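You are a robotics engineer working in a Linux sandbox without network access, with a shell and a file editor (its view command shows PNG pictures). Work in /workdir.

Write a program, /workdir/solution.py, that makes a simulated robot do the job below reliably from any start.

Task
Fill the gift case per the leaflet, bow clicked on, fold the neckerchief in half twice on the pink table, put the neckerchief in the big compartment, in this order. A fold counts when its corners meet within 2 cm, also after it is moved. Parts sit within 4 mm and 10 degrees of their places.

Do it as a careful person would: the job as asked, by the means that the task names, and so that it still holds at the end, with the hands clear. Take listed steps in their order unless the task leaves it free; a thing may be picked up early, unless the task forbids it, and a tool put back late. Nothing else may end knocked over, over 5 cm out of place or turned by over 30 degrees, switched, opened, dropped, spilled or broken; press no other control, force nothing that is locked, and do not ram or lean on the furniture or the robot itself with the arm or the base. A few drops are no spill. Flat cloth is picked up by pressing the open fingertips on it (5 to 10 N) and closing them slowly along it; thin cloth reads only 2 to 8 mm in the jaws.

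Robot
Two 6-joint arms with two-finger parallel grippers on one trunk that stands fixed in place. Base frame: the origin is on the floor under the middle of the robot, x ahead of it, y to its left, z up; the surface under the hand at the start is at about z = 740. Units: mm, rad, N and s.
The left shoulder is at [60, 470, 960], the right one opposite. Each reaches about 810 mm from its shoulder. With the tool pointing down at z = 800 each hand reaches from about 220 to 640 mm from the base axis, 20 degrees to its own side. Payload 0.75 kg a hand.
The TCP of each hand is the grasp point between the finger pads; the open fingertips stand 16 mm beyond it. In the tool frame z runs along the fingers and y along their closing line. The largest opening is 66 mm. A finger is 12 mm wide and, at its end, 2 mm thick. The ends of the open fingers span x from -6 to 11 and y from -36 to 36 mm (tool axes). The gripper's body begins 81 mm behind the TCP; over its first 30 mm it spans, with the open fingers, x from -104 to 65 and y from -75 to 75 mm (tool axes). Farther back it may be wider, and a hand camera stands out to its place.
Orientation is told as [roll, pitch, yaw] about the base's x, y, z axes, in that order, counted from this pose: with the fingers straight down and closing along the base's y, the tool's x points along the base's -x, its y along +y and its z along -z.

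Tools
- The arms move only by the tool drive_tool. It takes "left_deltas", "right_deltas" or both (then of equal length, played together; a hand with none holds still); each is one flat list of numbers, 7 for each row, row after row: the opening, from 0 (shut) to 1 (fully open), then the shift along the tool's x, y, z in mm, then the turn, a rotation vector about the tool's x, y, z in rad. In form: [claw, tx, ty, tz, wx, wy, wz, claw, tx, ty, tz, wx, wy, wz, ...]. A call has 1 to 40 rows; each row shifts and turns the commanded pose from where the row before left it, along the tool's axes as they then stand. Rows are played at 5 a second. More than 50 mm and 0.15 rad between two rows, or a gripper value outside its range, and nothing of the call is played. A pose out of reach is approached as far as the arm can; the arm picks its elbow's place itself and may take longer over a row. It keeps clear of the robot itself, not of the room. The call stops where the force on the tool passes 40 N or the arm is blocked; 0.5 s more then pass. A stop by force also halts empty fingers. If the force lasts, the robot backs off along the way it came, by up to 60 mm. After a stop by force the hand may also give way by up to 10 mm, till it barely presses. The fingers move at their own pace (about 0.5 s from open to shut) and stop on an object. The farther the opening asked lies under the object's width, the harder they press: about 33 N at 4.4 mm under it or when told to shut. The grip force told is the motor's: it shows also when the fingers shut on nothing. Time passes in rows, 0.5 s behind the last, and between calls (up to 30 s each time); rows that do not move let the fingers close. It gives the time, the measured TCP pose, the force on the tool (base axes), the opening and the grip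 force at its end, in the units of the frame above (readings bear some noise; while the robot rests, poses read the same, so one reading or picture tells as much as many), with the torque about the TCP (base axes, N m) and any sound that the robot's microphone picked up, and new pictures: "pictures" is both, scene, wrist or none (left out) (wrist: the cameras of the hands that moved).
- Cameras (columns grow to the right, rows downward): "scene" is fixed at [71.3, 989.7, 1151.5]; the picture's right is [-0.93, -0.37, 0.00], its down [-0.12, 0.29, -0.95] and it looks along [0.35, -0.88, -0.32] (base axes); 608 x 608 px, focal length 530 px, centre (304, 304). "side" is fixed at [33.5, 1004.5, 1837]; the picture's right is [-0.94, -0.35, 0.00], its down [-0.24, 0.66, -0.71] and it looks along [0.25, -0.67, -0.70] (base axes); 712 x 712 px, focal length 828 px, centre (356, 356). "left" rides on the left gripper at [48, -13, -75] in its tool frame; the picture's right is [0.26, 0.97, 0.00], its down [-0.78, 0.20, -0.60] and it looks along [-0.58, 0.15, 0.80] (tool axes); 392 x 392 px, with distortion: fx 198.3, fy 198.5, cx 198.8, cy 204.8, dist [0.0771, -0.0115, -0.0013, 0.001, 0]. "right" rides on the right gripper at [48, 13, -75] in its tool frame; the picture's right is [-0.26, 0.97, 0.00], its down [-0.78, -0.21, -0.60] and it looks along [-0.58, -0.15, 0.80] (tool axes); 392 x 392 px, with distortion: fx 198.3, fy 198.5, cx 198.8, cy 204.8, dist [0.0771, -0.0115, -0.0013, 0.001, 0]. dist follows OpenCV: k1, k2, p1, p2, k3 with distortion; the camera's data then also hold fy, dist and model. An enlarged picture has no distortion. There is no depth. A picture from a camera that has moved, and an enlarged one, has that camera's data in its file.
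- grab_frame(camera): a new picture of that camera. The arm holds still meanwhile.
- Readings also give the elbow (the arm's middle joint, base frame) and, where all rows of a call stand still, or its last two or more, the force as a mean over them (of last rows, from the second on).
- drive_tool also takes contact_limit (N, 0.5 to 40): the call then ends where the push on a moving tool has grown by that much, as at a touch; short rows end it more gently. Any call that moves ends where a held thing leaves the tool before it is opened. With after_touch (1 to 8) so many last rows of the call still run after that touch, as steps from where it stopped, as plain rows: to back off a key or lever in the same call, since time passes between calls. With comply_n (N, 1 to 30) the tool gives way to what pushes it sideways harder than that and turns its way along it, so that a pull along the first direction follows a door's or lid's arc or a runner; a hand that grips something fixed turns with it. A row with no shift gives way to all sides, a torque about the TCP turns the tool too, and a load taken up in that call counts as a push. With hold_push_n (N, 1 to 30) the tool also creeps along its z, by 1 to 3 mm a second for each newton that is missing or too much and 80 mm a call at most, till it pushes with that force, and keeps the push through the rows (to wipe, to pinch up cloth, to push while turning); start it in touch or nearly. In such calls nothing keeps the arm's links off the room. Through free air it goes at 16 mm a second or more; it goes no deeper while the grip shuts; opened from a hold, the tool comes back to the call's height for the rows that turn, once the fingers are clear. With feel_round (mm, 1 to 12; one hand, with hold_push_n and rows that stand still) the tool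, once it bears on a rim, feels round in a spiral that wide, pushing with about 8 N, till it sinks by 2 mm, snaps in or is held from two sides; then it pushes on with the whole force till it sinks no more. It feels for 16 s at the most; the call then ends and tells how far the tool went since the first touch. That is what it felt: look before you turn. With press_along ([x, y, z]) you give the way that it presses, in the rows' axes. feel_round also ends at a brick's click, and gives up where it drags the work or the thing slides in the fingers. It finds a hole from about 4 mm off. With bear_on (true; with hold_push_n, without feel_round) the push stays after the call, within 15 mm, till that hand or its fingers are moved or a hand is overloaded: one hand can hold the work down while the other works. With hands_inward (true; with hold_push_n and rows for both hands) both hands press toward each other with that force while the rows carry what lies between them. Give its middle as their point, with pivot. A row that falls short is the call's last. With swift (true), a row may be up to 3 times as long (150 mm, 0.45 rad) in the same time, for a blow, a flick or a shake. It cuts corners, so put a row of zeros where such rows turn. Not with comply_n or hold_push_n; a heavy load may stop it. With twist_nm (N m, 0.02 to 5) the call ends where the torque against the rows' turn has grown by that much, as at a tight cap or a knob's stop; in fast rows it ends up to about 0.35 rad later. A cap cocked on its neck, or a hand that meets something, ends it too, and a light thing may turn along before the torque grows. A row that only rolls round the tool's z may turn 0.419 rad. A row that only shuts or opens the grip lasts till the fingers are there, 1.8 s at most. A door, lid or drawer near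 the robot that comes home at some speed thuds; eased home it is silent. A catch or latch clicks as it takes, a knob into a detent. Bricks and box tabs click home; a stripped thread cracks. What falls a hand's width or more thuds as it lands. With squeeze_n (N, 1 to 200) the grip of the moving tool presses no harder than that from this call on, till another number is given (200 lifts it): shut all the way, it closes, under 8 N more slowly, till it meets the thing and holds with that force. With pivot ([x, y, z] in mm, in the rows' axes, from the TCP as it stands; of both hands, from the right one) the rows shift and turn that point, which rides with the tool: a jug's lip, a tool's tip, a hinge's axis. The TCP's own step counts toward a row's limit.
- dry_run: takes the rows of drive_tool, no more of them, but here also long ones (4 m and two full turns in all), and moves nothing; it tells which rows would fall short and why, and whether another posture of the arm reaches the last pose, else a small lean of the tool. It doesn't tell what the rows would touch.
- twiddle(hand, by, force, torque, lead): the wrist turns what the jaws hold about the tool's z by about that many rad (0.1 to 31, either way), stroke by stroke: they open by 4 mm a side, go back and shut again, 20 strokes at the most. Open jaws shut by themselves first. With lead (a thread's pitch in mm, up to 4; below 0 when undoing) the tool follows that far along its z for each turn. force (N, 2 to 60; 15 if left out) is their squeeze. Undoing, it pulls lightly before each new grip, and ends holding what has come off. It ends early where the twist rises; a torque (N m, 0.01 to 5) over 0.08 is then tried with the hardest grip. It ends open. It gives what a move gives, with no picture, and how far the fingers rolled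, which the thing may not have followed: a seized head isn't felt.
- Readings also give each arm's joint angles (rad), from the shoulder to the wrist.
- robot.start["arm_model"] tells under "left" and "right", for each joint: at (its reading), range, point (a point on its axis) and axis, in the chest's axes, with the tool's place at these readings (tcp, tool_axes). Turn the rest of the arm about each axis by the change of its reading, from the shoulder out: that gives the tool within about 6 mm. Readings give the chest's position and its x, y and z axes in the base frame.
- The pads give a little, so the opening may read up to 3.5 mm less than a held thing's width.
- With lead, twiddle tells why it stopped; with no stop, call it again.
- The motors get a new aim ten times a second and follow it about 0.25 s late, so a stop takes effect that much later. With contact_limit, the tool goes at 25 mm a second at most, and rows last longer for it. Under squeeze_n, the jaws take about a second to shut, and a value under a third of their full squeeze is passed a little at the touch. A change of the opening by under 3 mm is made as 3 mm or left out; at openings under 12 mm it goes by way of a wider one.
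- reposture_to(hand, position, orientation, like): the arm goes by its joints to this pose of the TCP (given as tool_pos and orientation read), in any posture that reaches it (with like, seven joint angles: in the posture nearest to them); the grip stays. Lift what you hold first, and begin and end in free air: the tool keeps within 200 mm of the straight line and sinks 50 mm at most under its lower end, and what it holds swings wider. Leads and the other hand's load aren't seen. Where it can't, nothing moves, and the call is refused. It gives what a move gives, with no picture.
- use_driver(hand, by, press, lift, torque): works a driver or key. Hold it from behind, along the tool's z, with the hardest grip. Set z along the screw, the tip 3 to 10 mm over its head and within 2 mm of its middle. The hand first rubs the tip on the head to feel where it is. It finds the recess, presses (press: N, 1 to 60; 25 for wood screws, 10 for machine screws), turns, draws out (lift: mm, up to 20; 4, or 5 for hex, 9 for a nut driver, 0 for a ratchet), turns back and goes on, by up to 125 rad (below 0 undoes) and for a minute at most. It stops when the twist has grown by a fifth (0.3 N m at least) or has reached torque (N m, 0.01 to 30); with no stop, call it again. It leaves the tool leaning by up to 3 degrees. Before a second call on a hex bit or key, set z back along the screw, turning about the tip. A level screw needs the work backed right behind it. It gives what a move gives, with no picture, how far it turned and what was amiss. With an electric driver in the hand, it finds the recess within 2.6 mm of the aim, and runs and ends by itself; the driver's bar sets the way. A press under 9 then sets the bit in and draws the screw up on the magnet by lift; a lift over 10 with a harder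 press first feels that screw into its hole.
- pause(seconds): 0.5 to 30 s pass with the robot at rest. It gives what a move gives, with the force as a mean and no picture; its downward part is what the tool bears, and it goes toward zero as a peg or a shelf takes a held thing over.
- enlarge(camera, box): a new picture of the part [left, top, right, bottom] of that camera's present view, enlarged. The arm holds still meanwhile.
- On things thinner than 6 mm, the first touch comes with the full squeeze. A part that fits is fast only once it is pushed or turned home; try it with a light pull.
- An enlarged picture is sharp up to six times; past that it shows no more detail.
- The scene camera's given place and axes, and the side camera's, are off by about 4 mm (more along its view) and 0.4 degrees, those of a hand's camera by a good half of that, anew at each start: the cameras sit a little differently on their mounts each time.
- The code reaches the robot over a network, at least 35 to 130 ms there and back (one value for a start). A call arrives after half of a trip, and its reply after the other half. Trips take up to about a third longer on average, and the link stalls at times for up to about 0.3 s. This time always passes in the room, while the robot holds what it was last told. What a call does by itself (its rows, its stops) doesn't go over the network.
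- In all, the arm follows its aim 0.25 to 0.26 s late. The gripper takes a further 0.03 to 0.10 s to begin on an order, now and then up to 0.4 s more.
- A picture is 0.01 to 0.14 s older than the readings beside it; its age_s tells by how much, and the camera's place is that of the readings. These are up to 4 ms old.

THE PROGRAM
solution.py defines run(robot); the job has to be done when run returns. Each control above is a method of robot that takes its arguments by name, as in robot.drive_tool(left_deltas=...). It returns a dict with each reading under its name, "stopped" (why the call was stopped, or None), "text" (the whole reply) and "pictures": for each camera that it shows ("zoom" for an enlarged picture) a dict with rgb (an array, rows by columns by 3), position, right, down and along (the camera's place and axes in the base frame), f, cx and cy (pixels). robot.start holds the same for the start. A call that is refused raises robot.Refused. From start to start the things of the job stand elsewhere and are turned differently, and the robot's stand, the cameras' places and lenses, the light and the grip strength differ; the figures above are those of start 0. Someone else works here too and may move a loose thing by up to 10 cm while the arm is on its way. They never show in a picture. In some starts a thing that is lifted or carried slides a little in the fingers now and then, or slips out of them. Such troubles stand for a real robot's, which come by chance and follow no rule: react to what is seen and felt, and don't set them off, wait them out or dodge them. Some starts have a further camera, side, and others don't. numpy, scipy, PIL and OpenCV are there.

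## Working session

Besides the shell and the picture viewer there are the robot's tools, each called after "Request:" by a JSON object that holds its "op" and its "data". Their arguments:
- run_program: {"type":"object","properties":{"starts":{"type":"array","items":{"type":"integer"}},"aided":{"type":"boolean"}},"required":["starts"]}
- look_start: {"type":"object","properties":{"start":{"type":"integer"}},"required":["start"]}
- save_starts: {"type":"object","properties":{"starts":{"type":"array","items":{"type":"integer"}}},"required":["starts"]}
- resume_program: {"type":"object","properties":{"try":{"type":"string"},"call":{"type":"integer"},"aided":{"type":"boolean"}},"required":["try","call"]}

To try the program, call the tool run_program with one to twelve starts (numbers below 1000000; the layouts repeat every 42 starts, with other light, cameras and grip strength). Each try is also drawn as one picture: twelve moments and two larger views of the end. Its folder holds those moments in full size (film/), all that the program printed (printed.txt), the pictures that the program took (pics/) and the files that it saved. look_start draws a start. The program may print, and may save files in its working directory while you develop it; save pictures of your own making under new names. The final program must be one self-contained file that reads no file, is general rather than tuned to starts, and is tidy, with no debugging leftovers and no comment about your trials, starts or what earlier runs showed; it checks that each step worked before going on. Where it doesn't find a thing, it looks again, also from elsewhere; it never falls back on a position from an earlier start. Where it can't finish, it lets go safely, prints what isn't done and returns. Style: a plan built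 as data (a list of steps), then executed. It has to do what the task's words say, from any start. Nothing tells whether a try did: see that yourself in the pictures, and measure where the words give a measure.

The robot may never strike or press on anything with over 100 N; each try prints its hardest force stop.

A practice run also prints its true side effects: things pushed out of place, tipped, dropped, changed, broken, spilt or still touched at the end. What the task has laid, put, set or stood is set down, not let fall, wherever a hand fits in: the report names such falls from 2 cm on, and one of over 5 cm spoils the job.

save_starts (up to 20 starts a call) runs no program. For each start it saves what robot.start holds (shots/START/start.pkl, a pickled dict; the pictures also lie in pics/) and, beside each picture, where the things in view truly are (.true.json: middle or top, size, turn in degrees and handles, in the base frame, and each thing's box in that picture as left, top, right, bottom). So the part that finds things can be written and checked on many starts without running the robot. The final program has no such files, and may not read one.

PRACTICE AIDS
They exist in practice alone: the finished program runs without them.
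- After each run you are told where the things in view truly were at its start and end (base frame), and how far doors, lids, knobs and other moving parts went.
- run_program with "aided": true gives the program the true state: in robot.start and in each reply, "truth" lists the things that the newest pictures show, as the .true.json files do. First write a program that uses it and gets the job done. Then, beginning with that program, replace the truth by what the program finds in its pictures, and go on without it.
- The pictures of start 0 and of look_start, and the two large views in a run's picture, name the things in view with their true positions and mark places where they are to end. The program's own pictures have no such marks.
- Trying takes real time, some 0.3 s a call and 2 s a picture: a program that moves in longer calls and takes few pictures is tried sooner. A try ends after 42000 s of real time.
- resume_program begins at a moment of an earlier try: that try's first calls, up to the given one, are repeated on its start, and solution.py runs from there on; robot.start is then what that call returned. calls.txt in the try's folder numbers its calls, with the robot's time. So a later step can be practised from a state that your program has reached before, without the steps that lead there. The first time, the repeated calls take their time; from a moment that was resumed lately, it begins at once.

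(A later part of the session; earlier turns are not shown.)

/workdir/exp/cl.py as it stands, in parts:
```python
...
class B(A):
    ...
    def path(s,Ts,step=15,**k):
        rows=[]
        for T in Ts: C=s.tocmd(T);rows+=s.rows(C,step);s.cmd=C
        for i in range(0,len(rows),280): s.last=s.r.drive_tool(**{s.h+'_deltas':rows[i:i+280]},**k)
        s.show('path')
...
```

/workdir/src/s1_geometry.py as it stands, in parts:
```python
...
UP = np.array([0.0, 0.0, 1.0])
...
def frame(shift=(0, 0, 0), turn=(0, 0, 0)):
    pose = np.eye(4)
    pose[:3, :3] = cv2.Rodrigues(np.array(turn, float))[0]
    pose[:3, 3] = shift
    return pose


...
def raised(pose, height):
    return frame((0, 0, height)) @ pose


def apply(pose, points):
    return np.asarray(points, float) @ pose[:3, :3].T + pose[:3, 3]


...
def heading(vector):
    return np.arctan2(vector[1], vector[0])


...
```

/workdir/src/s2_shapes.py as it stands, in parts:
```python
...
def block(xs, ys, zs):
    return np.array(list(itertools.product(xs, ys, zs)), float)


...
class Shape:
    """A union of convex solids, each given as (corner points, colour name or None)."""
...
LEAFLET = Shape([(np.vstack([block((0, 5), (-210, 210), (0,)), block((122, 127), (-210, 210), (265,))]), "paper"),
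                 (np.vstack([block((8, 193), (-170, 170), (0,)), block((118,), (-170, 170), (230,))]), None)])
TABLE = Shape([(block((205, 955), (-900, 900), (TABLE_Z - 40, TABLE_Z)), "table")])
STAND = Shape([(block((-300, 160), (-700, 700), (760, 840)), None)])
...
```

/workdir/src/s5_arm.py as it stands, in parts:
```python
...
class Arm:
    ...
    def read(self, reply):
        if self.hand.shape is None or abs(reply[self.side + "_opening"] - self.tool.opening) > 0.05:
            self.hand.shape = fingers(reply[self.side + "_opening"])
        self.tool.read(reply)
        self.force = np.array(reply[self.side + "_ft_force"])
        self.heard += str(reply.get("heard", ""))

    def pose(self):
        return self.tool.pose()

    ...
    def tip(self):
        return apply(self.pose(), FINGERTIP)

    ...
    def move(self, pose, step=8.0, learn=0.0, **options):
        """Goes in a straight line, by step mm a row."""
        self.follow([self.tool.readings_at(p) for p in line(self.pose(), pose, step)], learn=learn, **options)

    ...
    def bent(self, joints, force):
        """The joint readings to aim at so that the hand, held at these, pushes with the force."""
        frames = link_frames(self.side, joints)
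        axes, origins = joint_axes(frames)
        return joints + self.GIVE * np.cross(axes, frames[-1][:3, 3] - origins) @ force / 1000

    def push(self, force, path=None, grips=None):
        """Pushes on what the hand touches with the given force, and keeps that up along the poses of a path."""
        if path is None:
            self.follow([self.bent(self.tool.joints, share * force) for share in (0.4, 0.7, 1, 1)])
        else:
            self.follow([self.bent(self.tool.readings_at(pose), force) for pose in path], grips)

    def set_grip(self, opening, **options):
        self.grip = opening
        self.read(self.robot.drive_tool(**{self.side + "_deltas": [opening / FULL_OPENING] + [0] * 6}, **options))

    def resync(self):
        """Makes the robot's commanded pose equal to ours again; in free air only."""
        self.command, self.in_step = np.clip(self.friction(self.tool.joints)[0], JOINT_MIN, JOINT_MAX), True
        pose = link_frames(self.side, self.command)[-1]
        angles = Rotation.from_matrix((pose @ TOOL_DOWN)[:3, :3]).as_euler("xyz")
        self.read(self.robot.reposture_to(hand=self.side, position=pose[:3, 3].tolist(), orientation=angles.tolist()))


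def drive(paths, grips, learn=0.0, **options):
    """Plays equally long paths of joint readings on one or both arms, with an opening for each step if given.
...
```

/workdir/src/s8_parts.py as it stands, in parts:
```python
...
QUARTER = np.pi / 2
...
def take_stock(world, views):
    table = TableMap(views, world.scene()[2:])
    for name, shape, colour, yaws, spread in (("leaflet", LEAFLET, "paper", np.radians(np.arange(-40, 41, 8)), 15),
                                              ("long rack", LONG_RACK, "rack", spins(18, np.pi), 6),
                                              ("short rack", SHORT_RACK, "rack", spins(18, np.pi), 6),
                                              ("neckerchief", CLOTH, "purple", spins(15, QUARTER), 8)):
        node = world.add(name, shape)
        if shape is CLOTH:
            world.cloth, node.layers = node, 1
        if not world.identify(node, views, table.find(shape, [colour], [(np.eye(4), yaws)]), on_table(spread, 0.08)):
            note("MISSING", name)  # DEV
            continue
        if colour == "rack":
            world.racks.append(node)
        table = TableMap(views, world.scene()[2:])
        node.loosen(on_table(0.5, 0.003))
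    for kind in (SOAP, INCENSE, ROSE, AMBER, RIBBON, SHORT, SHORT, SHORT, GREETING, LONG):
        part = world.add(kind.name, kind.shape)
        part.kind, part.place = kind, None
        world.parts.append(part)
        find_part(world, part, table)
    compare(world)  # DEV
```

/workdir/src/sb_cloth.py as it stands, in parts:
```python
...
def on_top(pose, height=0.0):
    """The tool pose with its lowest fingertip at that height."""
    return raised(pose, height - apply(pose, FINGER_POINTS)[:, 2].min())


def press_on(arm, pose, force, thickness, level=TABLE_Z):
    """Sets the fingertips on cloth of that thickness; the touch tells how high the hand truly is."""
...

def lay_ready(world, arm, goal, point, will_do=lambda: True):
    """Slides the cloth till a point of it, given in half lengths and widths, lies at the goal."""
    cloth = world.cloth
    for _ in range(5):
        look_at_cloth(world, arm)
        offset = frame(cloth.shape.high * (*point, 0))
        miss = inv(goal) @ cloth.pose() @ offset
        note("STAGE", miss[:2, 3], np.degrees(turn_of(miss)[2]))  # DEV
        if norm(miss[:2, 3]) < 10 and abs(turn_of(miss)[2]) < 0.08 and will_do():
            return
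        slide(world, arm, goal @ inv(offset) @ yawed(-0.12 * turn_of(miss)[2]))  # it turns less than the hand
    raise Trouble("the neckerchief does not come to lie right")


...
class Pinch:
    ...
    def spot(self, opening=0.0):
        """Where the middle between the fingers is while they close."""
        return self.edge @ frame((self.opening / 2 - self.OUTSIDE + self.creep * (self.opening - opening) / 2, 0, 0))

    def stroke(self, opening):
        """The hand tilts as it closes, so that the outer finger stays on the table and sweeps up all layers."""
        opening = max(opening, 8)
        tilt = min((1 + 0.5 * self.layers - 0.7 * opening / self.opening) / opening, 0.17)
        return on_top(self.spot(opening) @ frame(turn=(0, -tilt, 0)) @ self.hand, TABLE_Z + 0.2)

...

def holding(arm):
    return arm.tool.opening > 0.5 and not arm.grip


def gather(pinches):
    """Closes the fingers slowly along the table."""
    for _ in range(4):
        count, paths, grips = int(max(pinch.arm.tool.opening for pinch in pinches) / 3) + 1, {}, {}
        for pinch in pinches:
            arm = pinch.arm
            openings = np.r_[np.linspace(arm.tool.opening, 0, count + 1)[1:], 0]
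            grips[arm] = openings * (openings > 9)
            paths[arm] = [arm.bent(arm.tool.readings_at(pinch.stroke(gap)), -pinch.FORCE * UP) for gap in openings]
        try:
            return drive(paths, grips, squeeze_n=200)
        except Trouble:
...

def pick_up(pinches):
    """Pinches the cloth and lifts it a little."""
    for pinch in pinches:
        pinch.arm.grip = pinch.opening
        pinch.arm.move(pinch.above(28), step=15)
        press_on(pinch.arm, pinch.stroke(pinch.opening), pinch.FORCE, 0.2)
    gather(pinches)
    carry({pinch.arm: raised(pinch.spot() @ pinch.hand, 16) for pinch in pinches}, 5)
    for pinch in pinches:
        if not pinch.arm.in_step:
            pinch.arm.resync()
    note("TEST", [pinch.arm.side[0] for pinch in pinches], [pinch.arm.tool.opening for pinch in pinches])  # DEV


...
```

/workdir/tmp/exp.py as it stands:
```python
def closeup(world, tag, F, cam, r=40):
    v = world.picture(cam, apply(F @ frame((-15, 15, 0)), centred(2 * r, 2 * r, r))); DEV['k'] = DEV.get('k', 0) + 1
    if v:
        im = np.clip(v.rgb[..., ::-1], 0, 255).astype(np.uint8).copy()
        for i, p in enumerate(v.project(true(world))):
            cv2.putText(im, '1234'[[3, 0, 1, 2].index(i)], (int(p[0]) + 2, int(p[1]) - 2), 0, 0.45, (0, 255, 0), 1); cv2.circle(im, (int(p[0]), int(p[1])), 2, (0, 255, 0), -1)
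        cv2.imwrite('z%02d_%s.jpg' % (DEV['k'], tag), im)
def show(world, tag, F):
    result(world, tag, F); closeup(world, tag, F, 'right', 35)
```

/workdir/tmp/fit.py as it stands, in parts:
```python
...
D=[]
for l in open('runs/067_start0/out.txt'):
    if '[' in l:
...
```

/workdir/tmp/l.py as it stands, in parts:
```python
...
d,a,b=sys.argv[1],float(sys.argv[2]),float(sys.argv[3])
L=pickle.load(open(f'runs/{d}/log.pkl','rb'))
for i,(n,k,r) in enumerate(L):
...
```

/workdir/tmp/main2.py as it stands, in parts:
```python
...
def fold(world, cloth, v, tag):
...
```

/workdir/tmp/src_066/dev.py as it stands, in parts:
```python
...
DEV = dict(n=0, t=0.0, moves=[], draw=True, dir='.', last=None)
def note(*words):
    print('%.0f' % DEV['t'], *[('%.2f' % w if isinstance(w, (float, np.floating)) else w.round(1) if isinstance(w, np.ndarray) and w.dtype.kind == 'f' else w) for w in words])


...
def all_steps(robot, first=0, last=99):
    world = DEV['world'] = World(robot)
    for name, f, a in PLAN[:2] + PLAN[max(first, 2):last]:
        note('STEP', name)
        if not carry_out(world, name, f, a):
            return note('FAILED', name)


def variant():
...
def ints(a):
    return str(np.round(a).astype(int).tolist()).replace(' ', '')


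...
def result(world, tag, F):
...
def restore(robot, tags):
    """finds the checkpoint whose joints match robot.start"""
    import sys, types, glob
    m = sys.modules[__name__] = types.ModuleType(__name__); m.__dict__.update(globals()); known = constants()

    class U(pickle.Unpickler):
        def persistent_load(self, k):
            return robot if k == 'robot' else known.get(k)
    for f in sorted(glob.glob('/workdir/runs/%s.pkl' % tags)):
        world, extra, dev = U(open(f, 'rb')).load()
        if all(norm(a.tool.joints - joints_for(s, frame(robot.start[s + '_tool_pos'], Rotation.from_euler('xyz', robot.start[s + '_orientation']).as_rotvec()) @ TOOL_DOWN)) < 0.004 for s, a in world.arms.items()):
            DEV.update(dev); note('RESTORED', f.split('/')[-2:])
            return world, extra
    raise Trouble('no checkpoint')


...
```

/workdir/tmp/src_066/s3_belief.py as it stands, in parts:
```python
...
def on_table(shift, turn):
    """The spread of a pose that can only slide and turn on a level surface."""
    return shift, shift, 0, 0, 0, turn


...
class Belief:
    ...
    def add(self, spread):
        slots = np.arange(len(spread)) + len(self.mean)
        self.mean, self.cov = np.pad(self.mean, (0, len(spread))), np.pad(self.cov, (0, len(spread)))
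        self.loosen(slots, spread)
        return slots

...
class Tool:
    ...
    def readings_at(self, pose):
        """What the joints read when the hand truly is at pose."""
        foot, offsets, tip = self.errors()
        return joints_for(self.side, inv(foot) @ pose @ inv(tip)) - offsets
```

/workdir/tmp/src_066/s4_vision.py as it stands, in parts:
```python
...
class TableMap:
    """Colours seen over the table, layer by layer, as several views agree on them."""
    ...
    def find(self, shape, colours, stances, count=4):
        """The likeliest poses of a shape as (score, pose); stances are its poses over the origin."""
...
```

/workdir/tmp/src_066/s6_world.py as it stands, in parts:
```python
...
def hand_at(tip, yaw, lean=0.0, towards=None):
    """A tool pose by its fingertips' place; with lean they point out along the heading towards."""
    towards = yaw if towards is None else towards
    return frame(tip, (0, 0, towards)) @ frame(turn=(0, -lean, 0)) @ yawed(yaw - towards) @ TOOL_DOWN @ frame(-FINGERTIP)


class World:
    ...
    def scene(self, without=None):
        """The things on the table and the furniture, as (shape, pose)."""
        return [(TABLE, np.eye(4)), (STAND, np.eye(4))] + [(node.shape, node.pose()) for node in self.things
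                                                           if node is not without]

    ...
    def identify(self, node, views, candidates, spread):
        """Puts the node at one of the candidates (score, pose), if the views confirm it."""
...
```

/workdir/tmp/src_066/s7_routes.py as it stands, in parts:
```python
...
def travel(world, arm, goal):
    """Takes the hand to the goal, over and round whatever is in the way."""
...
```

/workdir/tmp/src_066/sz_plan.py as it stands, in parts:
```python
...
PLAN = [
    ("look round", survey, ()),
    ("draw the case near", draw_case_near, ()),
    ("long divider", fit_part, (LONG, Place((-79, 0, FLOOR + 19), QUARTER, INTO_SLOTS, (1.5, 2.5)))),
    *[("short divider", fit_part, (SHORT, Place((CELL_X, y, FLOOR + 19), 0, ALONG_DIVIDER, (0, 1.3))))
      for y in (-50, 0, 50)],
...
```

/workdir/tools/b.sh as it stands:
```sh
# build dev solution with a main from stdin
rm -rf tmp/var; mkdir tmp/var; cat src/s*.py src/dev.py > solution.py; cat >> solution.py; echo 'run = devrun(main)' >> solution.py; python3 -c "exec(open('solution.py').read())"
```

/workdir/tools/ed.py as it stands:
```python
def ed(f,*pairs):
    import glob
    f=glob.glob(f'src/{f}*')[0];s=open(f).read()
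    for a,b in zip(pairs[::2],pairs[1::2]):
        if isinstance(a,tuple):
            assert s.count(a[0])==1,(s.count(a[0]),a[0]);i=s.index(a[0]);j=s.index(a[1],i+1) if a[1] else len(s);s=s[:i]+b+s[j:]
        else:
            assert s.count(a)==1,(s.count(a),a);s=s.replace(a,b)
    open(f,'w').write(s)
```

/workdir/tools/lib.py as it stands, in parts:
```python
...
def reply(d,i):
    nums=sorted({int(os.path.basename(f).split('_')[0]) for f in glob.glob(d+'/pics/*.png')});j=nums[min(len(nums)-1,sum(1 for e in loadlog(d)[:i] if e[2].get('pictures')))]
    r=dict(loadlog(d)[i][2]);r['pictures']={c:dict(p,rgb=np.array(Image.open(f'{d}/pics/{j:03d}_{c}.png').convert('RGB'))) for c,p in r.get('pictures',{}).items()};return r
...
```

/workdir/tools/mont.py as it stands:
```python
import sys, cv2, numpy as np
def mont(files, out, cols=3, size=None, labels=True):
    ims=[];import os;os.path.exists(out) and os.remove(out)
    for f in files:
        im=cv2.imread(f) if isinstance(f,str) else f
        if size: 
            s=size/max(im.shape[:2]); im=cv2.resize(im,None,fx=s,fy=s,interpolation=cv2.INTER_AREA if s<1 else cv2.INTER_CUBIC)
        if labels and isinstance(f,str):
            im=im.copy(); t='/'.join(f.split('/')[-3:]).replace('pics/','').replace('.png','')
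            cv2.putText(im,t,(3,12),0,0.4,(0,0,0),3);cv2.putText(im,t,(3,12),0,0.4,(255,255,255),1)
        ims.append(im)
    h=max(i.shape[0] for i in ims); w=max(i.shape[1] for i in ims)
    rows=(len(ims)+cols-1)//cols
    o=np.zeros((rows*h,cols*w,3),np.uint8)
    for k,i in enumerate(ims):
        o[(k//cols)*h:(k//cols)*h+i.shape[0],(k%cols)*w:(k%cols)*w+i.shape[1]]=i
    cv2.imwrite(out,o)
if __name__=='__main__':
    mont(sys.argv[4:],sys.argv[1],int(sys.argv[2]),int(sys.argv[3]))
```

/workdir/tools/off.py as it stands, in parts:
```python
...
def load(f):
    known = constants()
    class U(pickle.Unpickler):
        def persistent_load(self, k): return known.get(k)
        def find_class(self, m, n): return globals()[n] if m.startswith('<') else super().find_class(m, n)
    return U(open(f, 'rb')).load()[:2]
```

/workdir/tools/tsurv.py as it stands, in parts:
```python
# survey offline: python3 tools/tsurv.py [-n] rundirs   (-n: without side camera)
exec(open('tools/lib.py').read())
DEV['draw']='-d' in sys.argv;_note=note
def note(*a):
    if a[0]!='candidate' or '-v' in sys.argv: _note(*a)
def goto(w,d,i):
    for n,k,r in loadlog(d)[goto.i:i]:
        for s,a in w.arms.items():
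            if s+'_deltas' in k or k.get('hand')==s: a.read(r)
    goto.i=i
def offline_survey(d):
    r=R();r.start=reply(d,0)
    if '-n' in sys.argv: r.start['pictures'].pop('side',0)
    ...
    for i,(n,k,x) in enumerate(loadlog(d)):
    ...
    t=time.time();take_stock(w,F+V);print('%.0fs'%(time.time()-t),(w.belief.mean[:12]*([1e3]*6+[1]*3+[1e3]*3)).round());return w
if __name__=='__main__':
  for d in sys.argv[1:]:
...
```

```bash
cd /workdir && cat > tmp/tl.py <<'E'
exec(open('tools/tsurv.py').read().split("if __name__")[0])
FOOT=Shape([(block((0, 40), (-210, 210), (0, 20)), "paper")])
FOOT2=Shape([(block((0, 16), (-210, 210), (0, 10)), "paper")])
def take_stock(w,views):
    table=TableMap(views,w.scene()[2:]);out=[]
    for sh in (FOOT,FOOT2):
        c=table.find(sh,['paper'],[(np.eye(4),np.radians(np.arange(-32,33,4)))])
        node=w.add('leaflet',LEAFLET);M=[]
        globals()['note']=lambda *a:M.append(round(a[-1],2))
        w.identify(node,views,c,on_table(15,0.08))
        globals()['note']=lambda *a:0
        if node in w.things: w.things.remove(node)
        out.append('%s %d %s %s'%(ints(node.pose()[:2,3]),np.degrees(heading(node.pose()[:,0])),np.round([s for s,_ in c],2),np.array(M)))
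    print(d,*out,end=' ')
seen={}
for d in sorted(glob.glob('runs/0[3-6]*')):
    if os.path.exists(d+'/out.txt') and 'STEP look round' in open(d+'/out.txt').read() and os.path.exists(d+'/pics/037_side.png'): seen[int(d.split('start')[1])%42]=d
for s in sorted(seen):
    d=seen[s]
    offline_survey(d)
E
(python3 tmp/tl.py > tmp/a.txt 2>&1 & python3 tmp/tl.py -n > tmp/b.txt 2>&1; wait); sed -E 's/ [0-9]+s \[.*//' tmp/a.txt;  sed -E 's/ [0-9]+s \[.*//' tmp/b.txt
```

```text
runs/064_start0 [681,-21] 0 [0.4  0.38 0.37 0.36] [0.81 0.81 0.78 0.73] [680,-22] 0 [0.49 0.47 0.45 0.44] [0.81 0.81 0.81 0.61]
runs/062_start1 [709,-12] 1 [0.41 0.4  0.39 0.38] [0.88 0.86 0.83 0.89] [710,-12] 1 [0.5  0.48 0.48 0.44] [0.88 0.88 0.86 0.84]
runs/069_start4 [706,45] -1 [0.44 0.43 0.41 0.4 ] [0.84 0.84 0.82 0.84] [706,44] -1 [0.51 0.5  0.49 0.47] [0.84 0.84 0.84 0.84]
runs/064_start49 [683,-63] 9 [0.43 0.41 0.4  0.4 ] [0.87 0.86 0.86 0.84] [683,-63] 9 [0.52 0.5  0.49 0.46] [0.87 0.86 0.86 0.84]
runs/064_start53 [658,67] 17 [0.41 0.38 0.38 0.37] [0.82 0.81 0.79 0.76] [659,67] 17 [0.49 0.47 0.46 0.43] [0.82 0.79 0.81 0.76]
runs/064_start13 [689,195] -12 [0.4  0.37 0.35 0.35] [0.82 0.81 0.83 0.8 ] [689,195] -12 [0.48 0.45 0.44 0.42] [0.84 0.83 0.83 0.82]
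runs/062_start15 [725,-69] 3 [0.43 0.4  0.39 0.38] [0.89 0.84 0.88 0.63] [725,-70] 3 [0.51 0.47 0.47 0.46] [0.89 0.87 0.88 0.85]
runs/069_start17 [602,-73] 0 [0.46 0.44 0.43 0.43] [0.77 0.77 0.76 0.77] [602,-73] 0 [0.48 0.46 0.45 0.43] [0.78 0.78 0.78 0.77]
runs/068_start18 [629,33] -1 [0.43 0.41 0.4  0.39] [0.83 0.78 0.76 0.83] [629,34] -1 [0.52 0.5  0.48 0.47] [0.84 0.81 0.83 0.78]
runs/062_start19 [694,23] 8 [0.42 0.39 0.39 0.38] [0.86 0.87 0.85 0.88] [695,23] 8 [0.5  0.48 0.47 0.44] [0.86 0.85 0.87 0.83]
runs/064_start21 [701,58] 11 [0.42 0.4  0.39 0.38] [0.84 0.84 0.83 0.83] [701,58] 11 [0.5  0.47 0.46 0.43] [0.83 0.84 0.84 0.81]
runs/063_start22 [714,-44] 10 [0.37 0.35 0.35 0.34] [0.8  0.52 0.79 0.79] [714,-44] 10 [0.43 0.4  0.4  0.39] [0.79 0.79 0.8  0.51]
runs/063_start23 [695,24] 6 [0.43 0.42 0.4  0.39] [0.81 0.81 0.8  0.82] [695,24] 6 [0.52 0.49 0.49 0.45] [0.82 0.82 0.83 0.81]
runs/066_start25 [625,126] -3 [0.44 0.42 0.4  0.4 ] [0.79 0.8  0.51 0.8 ] [625,126] -3 [0.54 0.51 0.5  0.49] [0.8  0.8  0.8  0.81]
runs/066_start31 [666,57] -4 [0.44 0.41 0.41 0.41] [0.83 0.82 0.8  0.79] [665,58] -4 [0.54 0.52 0.51 0.48] [0.83 0.81 0.83 0.82]
runs/064_start0 [680,-20] 0 [0.39 0.37 0.36 0.34] [0.82 0.82 0.77 0.76] [680,-20] 0 [0.49 0.47 0.45 0.44] [0.82 0.82 0.81 0.62]
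runs/062_start1 [712,-14] 0 [0.41 0.4  0.39 0.39] [0.87 0.84 0.87 0.83] [713,-14] 0 [0.55 0.53 0.52 0.49] [0.88 0.85 0.88 0.84]
runs/069_start4 [706,44] -1 [0.43 0.42 0.4  0.4 ] [0.87 0.84 0.82 0.86] [706,44] -1 [0.52 0.51 0.49 0.48] [0.87 0.86 0.86 0.86]
runs/064_start49 [684,-65] 9 [0.43 0.41 0.4  0.39] [0.89 0.87 0.87 0.84] [685,-66] 9 [0.51 0.5  0.48 0.46] [0.88 0.88 0.85 0.87]
runs/064_start53 [664,61] 17 [0.42 0.4  0.39 0.38] [0.83 0.82 0.8  0.77] [664,60] 17 [0.53 0.5  0.5  0.46] [0.83 0.82 0.81 0.65]
runs/064_start13 [689,195] -12 [0.39 0.36 0.35 0.34] [0.85 0.83 0.85 0.66] [689,195] -12 [0.46 0.44 0.41 0.4 ] [0.85 0.86 0.84 0.84]
runs/062_start15 [723,-71] 3 [0.42 0.4  0.39 0.37] [0.91 0.86 0.85 0.91] [724,-72] 3 [0.5  0.47 0.46 0.45] [0.93 0.9  0.9  0.85]
runs/069_start17 [603,-73] 1 [0.45 0.44 0.42 0.42] [0.81 0.81 0.78 0.8 ] [603,-73] 0 [0.52 0.49 0.49 0.45] [0.82 0.8  0.82 0.8 ]
runs/068_start18 [628,35] -1 [0.43 0.41 0.4  0.4 ] [0.83 0.8  0.75 0.65] [628,34] -2 [0.5  0.48 0.47 0.46] [0.85 0.81 0.75 0.81]
runs/062_start19 [694,26] 8 [0.43 0.4  0.39 0.39] [0.89 0.86 0.87 0.88] [694,27] 8 [0.54 0.52 0.51 0.47] [0.9  0.89 0.87 0.87]
runs/064_start21 [702,57] 11 [0.41 0.38 0.38 0.38] [0.88 0.88 0.87 0.83] [702,57] 11 [0.5  0.47 0.46 0.44] [0.88 0.88 0.86 0.86]
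runs/063_start22 [715,-46] 11 [0.37 0.36 0.34 0.34] [0.81 0.81 0.52 0.8 ] [715,-47] 10 [0.46 0.43 0.43 0.4 ] [0.8  0.81 0.79 0.8 ]
runs/063_start23 [696,23] 6 [0.42 0.41 0.39 0.38] [0.82 0.82 0.79 0.83] [696,23] 6 [0.5  0.48 0.48 0.44] [0.83 0.84 0.82 0.84]
runs/066_start25 [628,120] -3 [0.43 0.41 0.4  0.39] [0.82 0.83 0.8  0.8 ] [628,120] -3 [0.54 0.51 0.5  0.47] [0.83 0.83 0.81 0.81]
runs/066_start31 [663,55] -4 [0.44 0.41 0.41 0.4 ] [0.84 0.83 0.83 0.81] [663,55] -4 [0.55 0.53 0.52 0.49] [0.83 0.84 0.84 0.84]
```

```bash
cd /workdir && python3 - <<'E'
exec(open('tools/ed.py').read())
ed('s2','''TABLE = Shape(''','''LEAFLET_FOOT = Shape([(block((0, 16), (-210, 210), (0, 10)), "paper")])
TABLE = Shape(''')
ed('s8','np.radians(np.arange(-40, 41, 8)), 15)','np.radians(np.arange(-40, 41, 4)), 15)',
'''        if not world.identify(node, views, table.find(shape, [colour], [(np.eye(4), yaws)]), on_table(spread, 0.08)):''',
'''        candidates = table.find(LEAFLET_FOOT if shape is LEAFLET else shape, [colour], [(np.eye(4), yaws)])
        if not world.identify(node, views, candidates, on_table(spread, 0.08)):''')
import pickle,numpy as np
for d,a,b in(('069_start51',130,140),('069_start2',240,251),('063_start23',247,257),('062_start22',122,131)):
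    print(d)
    for i,(n,k,r) in enumerate(pickle.load(open(f'runs/{d}/log.pkl','rb'))):
        if a<=r.get('time_s',0)<=b and n in('drive_tool','reposture_to'):
            print(i,n,r['time_s'],[(r[s+'_opening'],r[s+'_finger_force'],r[s+'_tool_pos'],r[s+'_orientation'][0],(np.array(k.get(s+'_deltas',[]))[::7]*66).round().astype(int).tolist()) for s in('left','right') if s+'_deltas' in k or k.get('hand')==s])
E
grep -h TEST runs/06*/out.txt | cut -d' ' -f3- | tr -d "'" | tr '\n' ' '; python3 tools/mont.py tmp/m.png 4 400 runs/069_start51/film/*0[7-9]*.* runs/069_start51/s0[3-6].jpg; ls runs/069_start51/film
```

```text
069_start51
75 drive_tool 130.6 [(33.6, 0.1, [269.4, -165.1, 758.6], 0.104, [34, 34, 34, 34, 34])]
76 drive_tool 134.1 [(1.4, 1.7, [275.6, -164.8, 760.5], 0.255, [34, 31, 28, 25, 22, 20, 17, 14, 11, 0, 0, 0, 0, 0]), (1.8, 7.0, [299.9, -462.5, 755.8], 0.133, [34, 31, 28, 25, 23, 20, 17, 14, 11, 0, 0, 0, 0, 0])]
77 drive_tool 135.9 [(0.7, 0.0, [277.3, -162.8, 766.4], 0.16, [0, 0, 0, 0, 0]), (1.8, 7.3, [300.1, -462.8, 763.7], 0.035, [0, 0, 0, 0, 0])]
78 drive_tool 137.1 [(0.7, 0.1, [279.0, -167.7, 788.8], 0.1, [0, 0, 0]), (1.8, 7.6, [303.3, -464.7, 770.6], -0.033, [0, 0, 0])]
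79 reposture_to 137.9 [(1.8, 7.9, [303.4, -464.7, 770.6], -0.031, [])]
80 reposture_to 138.8 [(0.7, 0.0, [279.2, -169.0, 792.4], 0.105, [])]
069_start2
140 drive_tool 240.3 [(38.2, 0.0, [302.9, -161.5, 767.8], 0.065, [38, 38])]
141 drive_tool 241.9 [(38.2, 0.1, [301.9, -159.9, 758.3], 0.066, [38, 38, 38, 38, 38])]
142 drive_tool 243.5 [(38.2, 0.0, [302.0, -159.5, 758.1], 0.058, [38, 38, 38, 38, 38])]
143 drive_tool 245.4 [(26.5, 0.0, [298.0, -160.8, 759.1], 0.075, [38, 35, 32, 29, 26, 24, 21, 18, 15, 12, 0, 0, 0, 0, 0]), (27.0, 1.0, [327.3, -275.4, 758.5], 0.07, [38, 35, 32, 29, 26, 24, 21, 18, 15, 12, 0, 0, 0, 0, 0])]
144 drive_tool 248.5 [(1.6, 20.6, [308.8, -159.0, 758.7], 0.216, [26, 24, 21, 19, 16, 13, 11, 0, 0, 0, 0, 0]), (1.8, 18.5, [329.7, -279.2, 759.4], 0.175, [27, 24, 22, 19, 16, 14, 11, 0, 0, 0, 0, 0])]
145 drive_tool 250.1 [(1.6, 20.0, [316.2, -161.8, 789.4], 0.036, [0, 0, 0, 0, 0]), (1.8, 18.0, [336.2, -273.7, 776.4], 0.021, [0, 0, 0, 0, 0])]
146 reposture_to 250.8 [(1.8, 18.5, [336.3, -273.8, 776.5], 0.019, [])]
063_start23
149 drive_tool 248.5 [(38.3, 0.1, [305.0, -163.8, 766.3], -0.07, [38, 38, 38, 38, 38])]
150 drive_tool 250.0 [(38.3, 0.0, [305.0, -163.9, 766.0], -0.075, [38, 38, 38, 38, 38])]
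151 drive_tool 252.1 [(22.7, 0.4, [297.6, -165.1, 766.2], -0.052, [38, 35, 32, 29, 27, 24, 21, 18, 15, 12, 0, 0, 0, 0, 0]), (22.3, 0.8, [329.2, -280.2, 756.5], 0.049, [38, 35, 32, 29, 26, 23, 20, 18, 15, 12, 0, 0, 0, 0, 0])]
152 drive_tool 254.7 [(1.8, 19.6, [309.4, -159.1, 764.5], 0.078, [23, 20, 17, 14, 11, 0, 0, 0, 0, 0]), (2.0, 1.5, [334.2, -280.7, 757.5], 0.161, [22, 20, 17, 14, 11, 0, 0, 0, 0, 0])]
153 drive_tool 256.2 [(1.8, 19.8, [316.5, -164.7, 803.1], -0.112, [0, 0, 0, 0, 0]), (2.0, 1.3, [339.1, -279.3, 775.2], 0.0, [0, 0, 0, 0, 0])]
062_start22
72 drive_tool 123.5 [(33.9, 0.1, [297.9, -167.3, 761.4], 0.045, [34, 34, 34, 34, 34])]
73 drive_tool 126.9 [(1.7, 5.7, [293.2, -169.1, 762.0], 0.196, [34, 31, 28, 25, 23, 20, 17, 14, 11, 0, 0, 0, 0, 0]), (1.7, 7.2, [370.1, -465.7, 757.0], 0.166, [34, 31, 29, 26, 23, 20, 17, 14, 11, 0, 0, 0, 0, 0])]
74 drive_tool 128.4 [(0.0, 0.0, [304.1, -162.8, 769.4], 0.04, [0, 0, 0, 0, 0]), (1.7, 6.8, [374.4, -464.5, 770.0], 0.026, [0, 0, 0, 0, 0])]
75 drive_tool 129.6 [(0.0, 0.0, [308.0, -170.5, 793.8], 0.03, [0, 0, 0]), (1.7, 7.5, [377.4, -464.2, 772.8], 0.017, [0, 0, 0])]
76 reposture_to 130.4 [(1.7, 6.6, [377.7, -464.3, 772.8], 0.019, [])]
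[r, l] [1.8, 1.8] [r, l] [1.8, 2.3] [r, l] [1.6, 1.6] [r, l] [1.9, 1.9] [r, l] [1.7, 1.7] [r, l] [1.9, 1.7] [r, l] [1.5, 1.5] [r, l] [1.8, 2.7] [r, l] [1.7, 1.7] [r, l] [2.0, 1.7] [r, l] [1.8, 1.8] [r, l] [1.9, 1.8] [r, l] [1.8, 1.8] [r, l] [1.8, 1.6] [r, l] [1.6, 1.6] [r, l] [1.9, 1.9] [r, l] [1.7, 1.7] [r, l] [1.9, 1.7] [r, l] [1.8, 0.0] [l] [1.8] [r, l] [1.8, 1.8] [r, l] [1.7, 0.0] [l] [1.4] [r, l] [1.7, 1.7] [r, l] [1.8, 0.0] [l] [1.8] [r, l] [1.9, 1.9] [r, l] [1.6, 1.6] [r, l] [1.7, 1.8] [r] [2.9] [r, l] [1.7, 1.5] [r, l] [2.0, 1.7] [r] [2.7] [r, l] [1.7, 1.4] [r, l] [1.7, 1.7] [r] [2.3] [r, l] [1.6, 1.6] [r, l] [2.0, 1.8] [r] [2.2] [r, l] [1.9, 1.6] [r, l] [1.9, 1.9] [r] [3.8] [r, l] [1.6, 1.6] [r, l] [1.8, 1.8] [r] [2.6] [r, l] [1.6, 1.7] [r, l] [2.0, 2.0] [r] [2.1] [r, l] [1.7, 1.7] [r, l] [2.0, 1.8] [l] [2.2] [r, l] [1.7, 1.7] [r, l] [1.8, 1.7] [r] [2.1] [r, l] [1.7, 1.7] [r, l] [1.9, 1.9] [r] [3.0] [r, l] [1.7, 1.7] [r, l] [1.6, 1.5] [r, l] [1.9, 2.1] [r] [3.5] [r, l] [1.7, 1.6] [r, l] [1.8, 1.7] [r, l] [1.8, 1.2] [r, l] [2.0, 1.7] [r] [2.4] [r, l] [1.4, 1.6] [r, l] [1.6, 1.8] [r] [3.0] [r, l] [1.7, 1.7] [r, l] [0.0, 1.8] [r] [1.8] [r, l] [1.8, 1.8] [r] [2.4] [r, l] [1.7, 1.4] [r, l] [1.9, 1.7] [r] [2.3] [r, l] [1.8, 1.8] [r, l] [1.8, 1.8] [r] [2.4] [r, l] [1.9, 1.7] [r, l] [1.9, 1.9] [r] [3.4] [r, l] [1.8, 1.8] [r, l] [1.8, 2.1] [r] [2.8] [r, l] [1.7, 1.2] [r, l] [1.9, 1.9] [r] [2.6] [r, l] [1.8, 1.8] [r, l] [1.8, 1.8] [r, l] [1.8, 1.6] [r, l] [1.8, 1.6] [r, l] [1.6, 1.6] [r, l] [1.9, 1.6] [r, l] [1.6, 1.8] [r, l] [1.9, 1.8] [r, l] [1.8, 0.7] [r, l] [1.7, 1.7] [r, l] [1.7, 1.9] 00_0s.png
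01_12s.png
02_32s.png
03_43s.png
04_50s.png
05_71s.png
06_91s.png
07_103s.png
08_123s.png
09_138s.png
10_166s.png
11_185s.png
```

View /workdir/tmp/m.png

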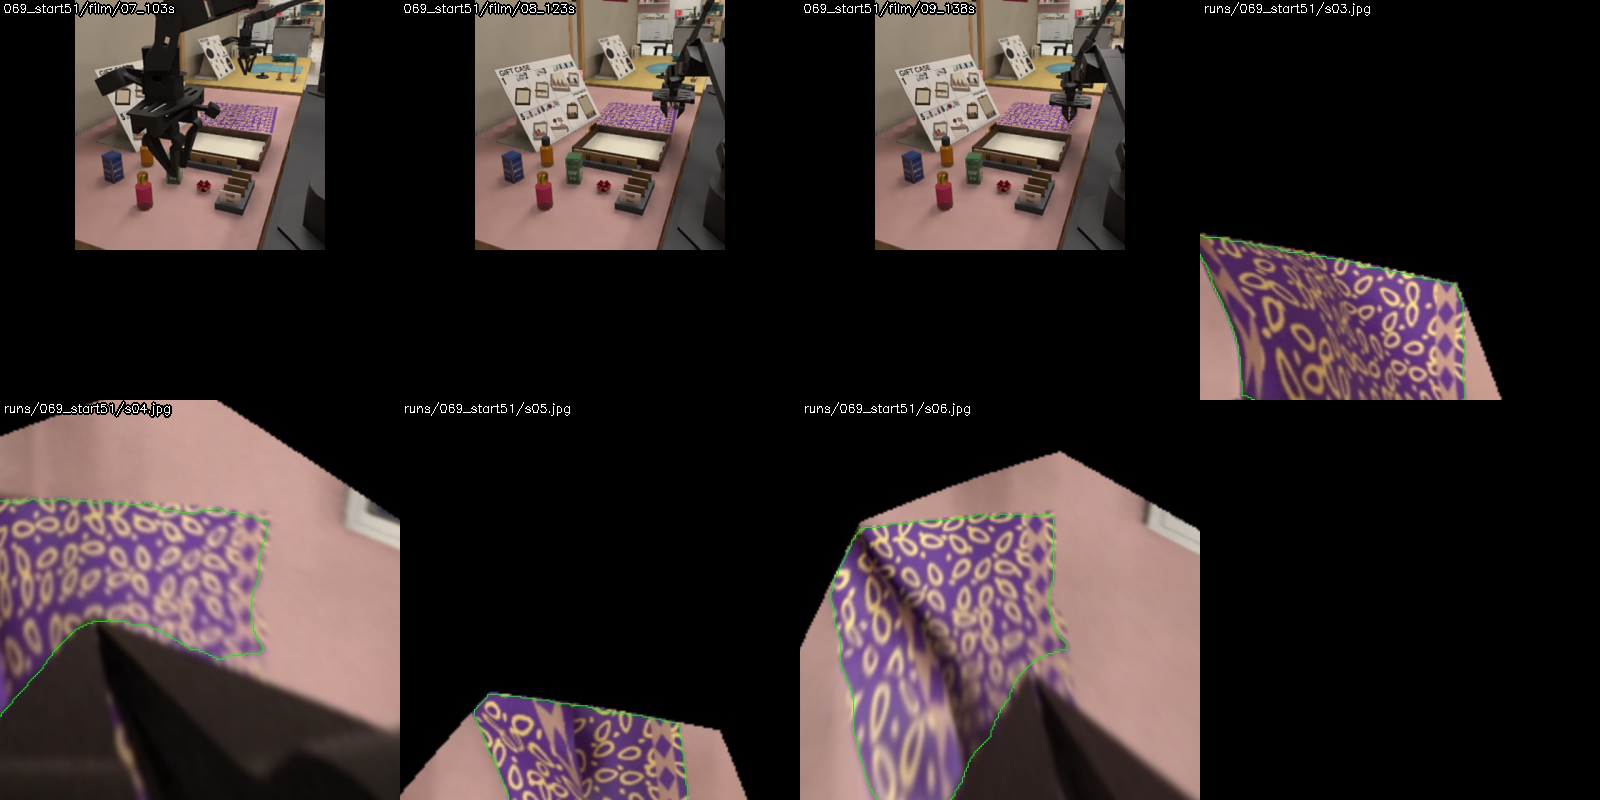

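```bash
cd /workdir && sed -n '/^def fingers/,/^$/p' src/s2_shapes.py; python3 - <<'E'
import pickle,glob,collections
C=collections.defaultdict(list)
for d in sorted(glob.glob('runs/06[0-9]_*')):
    try: L=pickle.load(open(d+'/log.pkl','rb'))
    except Exception: continue
    for n,k,r in L:
        for s in('left','right'):
            dl=k.get(s+'_deltas')
            if n=='drive_tool' and dl and dl[0]==0 and dl[-7]==0 and 0<r[s+'_opening']<1.5 and r[s+'_tool_pos'][1]<-50: C[d[5:]+s[0]].append((r[s+'_opening'],r[s+'_finger_force']))
for k,v in C.items():print(k,v[:9])
E
```

```text
def fingers(opening):
    """Both fingers in the tool frame."""
    blade = np.vstack([block((-0.65, 9.7), (0, 0.25), (16,)), block((20.1,), (3.7, 22.5), (-35,)),
                       block((-25.9,), (7, 11), (-55,))])
    knuckle = np.vstack([block((21.4 + 7.1 * np.cos(a),), (9.6, 25), (-48.8 + 7.1 * np.sin(a),))
                         for a in np.radians([-10, 20, 50, 80, 110, 150, 200])])
    root = np.vstack([block((28.2,), (9.1, 26), (-49.8,)), block((-29,), (6, 25), (-55, -70)),
                      block((23,), (9.1, 27), (-70,))])
    return Shape([((points + (0, opening / 2, 0)) * (1, side, 1), colour) for side in (1, -1)
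                  for points, colour in ((blade, "black"), (knuckle, "black"), (root, None))])

060_start22l [(1.4, 24.0), (1.4, 23.9)]
062_start22l [(1.4, 24.2), (1.4, 23.7), (1.4, 24.5), (1.4, 23.5), (1.4, 24.0), (1.4, 24.0), (1.4, 24.1), (1.4, 23.7), (1.4, 23.9)]
063_start22l [(1.4, 23.9), (1.4, 24.4), (1.4, 24.4), (1.4, 24.2), (1.4, 24.1), (1.4, 24.2), (1.4, 23.7), (1.4, 24.2), (1.4, 24.1)]
066_start25l [(1.2, 21.7), (1.1, 21.8), (1.0, 22.3), (1.0, 21.7), (1.0, 21.5), (1.0, 22.0), (1.0, 21.8), (1.0, 21.7), (1.0, 21.6)]
066_start31r [(1.4, 33.5), (1.4, 33.1), (1.4, 33.1), (1.4, 32.6), (1.4, 33.2), (1.4, 33.4), (1.4, 32.5), (1.4, 32.9), (1.4, 32.6)]
068_start18l [(1.4, 31.1), (1.4, 30.7), (1.4, 30.8), (1.2, 31.0), (1.2, 30.6), (1.2, 31.4), (1.2, 31.4), (1.2, 30.8), (1.2, 31.3)]
068_start9l [(1.2, 21.9), (1.2, 22.4), (1.2, 22.2), (1.2, 22.1), (1.2, 22.3), (1.2, 22.2), (1.2, 21.5), (1.2, 21.9), (1.2, 22.3)]
069_start17l [(1.4, 32.6), (1.4, 32.7), (1.4, 33.0), (1.4, 32.7), (1.4, 33.6), (1.4, 32.7), (1.4, 32.6), (1.4, 33.1), (1.4, 32.8)]
069_start51l [(0.7, 0.0), (0.7, 0.1), (0.7, 0.0), (0.7, 0.1), (0.7, 0.0), (0.7, 0.0), (0.7, 0.1), (0.7, 0.1), (0.7, 0.0)]
```

```bash
cd /workdir && python3 - <<'E'
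exec(open('tools/ed.py').read())
ed('s5','''        self.force = np.array(reply[self.side + "_ft_force"])
''','''        self.force = np.array(reply[self.side + "_ft_force"])  # DEV
        self.squeeze = reply[self.side + "_finger_force"]
''')
ed('sb',('def holding','def pick_up'),'''def holding(arm):
    return not arm.grip and arm.tool.opening > (0.5 if arm.squeeze > 1 else 1.3)


def gather(pinches):
    """Closes the fingers slowly along the table."""
    count, paths, grips = int(max(pinch.opening for pinch in pinches) / 3) + 1, {}, {}
    for pinch in pinches:
        arm, openings = pinch.arm, np.r_[np.linspace(pinch.opening, 0, count + 1)[1:], 0]
        grips[arm] = openings * (openings > 9)
        paths[arm] = [arm.bent(arm.tool.readings_at(pinch.stroke(gap)), -pinch.FORCE * UP) for gap in openings]
    drive(paths, grips, squeeze_n=200)


''','''def lay_ready(''','''def nudge(world, arm, spot, way):
    """The shut fingertips come up to the spot along the table, and push back any layer that juts out there."""
    hand, arm.grip = on_top(hand_at((0, 0, 0), -QUARTER)), 0
    path = [spot @ frame(np.multiply(way, length)) @ hand for length in np.linspace(-26, 0, 10)]
    travel(world, arm, raised(path[0], 30))
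    press_on(arm, path[0], 2, 0, spot[2, 3])
    arm.push(-2 * UP, path)
    note("NUDGED", apply(inv(spot), arm.tip()))  # DEV
    arm.move(raised(path[6], 4), step=4)
    arm.move(raised(path[5], 50))


def lay_ready(''')
E
cat > tmp/e1.py <<'E'
def hem_result(world, tag, hem):
    DEV['F'] = F = hem.place @ frame((0, -hem.half - hem.fold.insets["right"], 0))
    if tag == 'REL':
        result(world, tag, F)
smooth0 = smooth
def smooth(world, R, spot):
    F = DEV['F']
    for y in ((24, 6), (11,))[DEV['v'] % 2]:
        smooth0(world, R, F @ frame((-54, y, 0)))
        show(world, 'STROKE%d_' % y, F)
    nudge(world, R, F @ frame((-3, 10, 0)), (-1, 0, 0)); show(world, 'XPUSH', F)
    nudge(world, R, F @ frame((-14, -2, 0)), (0, 1, 0)); show(world, 'YPUSH', F)
def main(robot):
    DEV.update(draw=False, checkpoints=True, shots=False, v=variant())
    globals()['TRIES'] = 3
    PLAN[14][2][0].landing = (-32, -10)
    all_steps(robot, 12, 16)
E
cat tmp/exp.py tmp/e1.py | sh tools/b.sh
```

```text
(no output)
```

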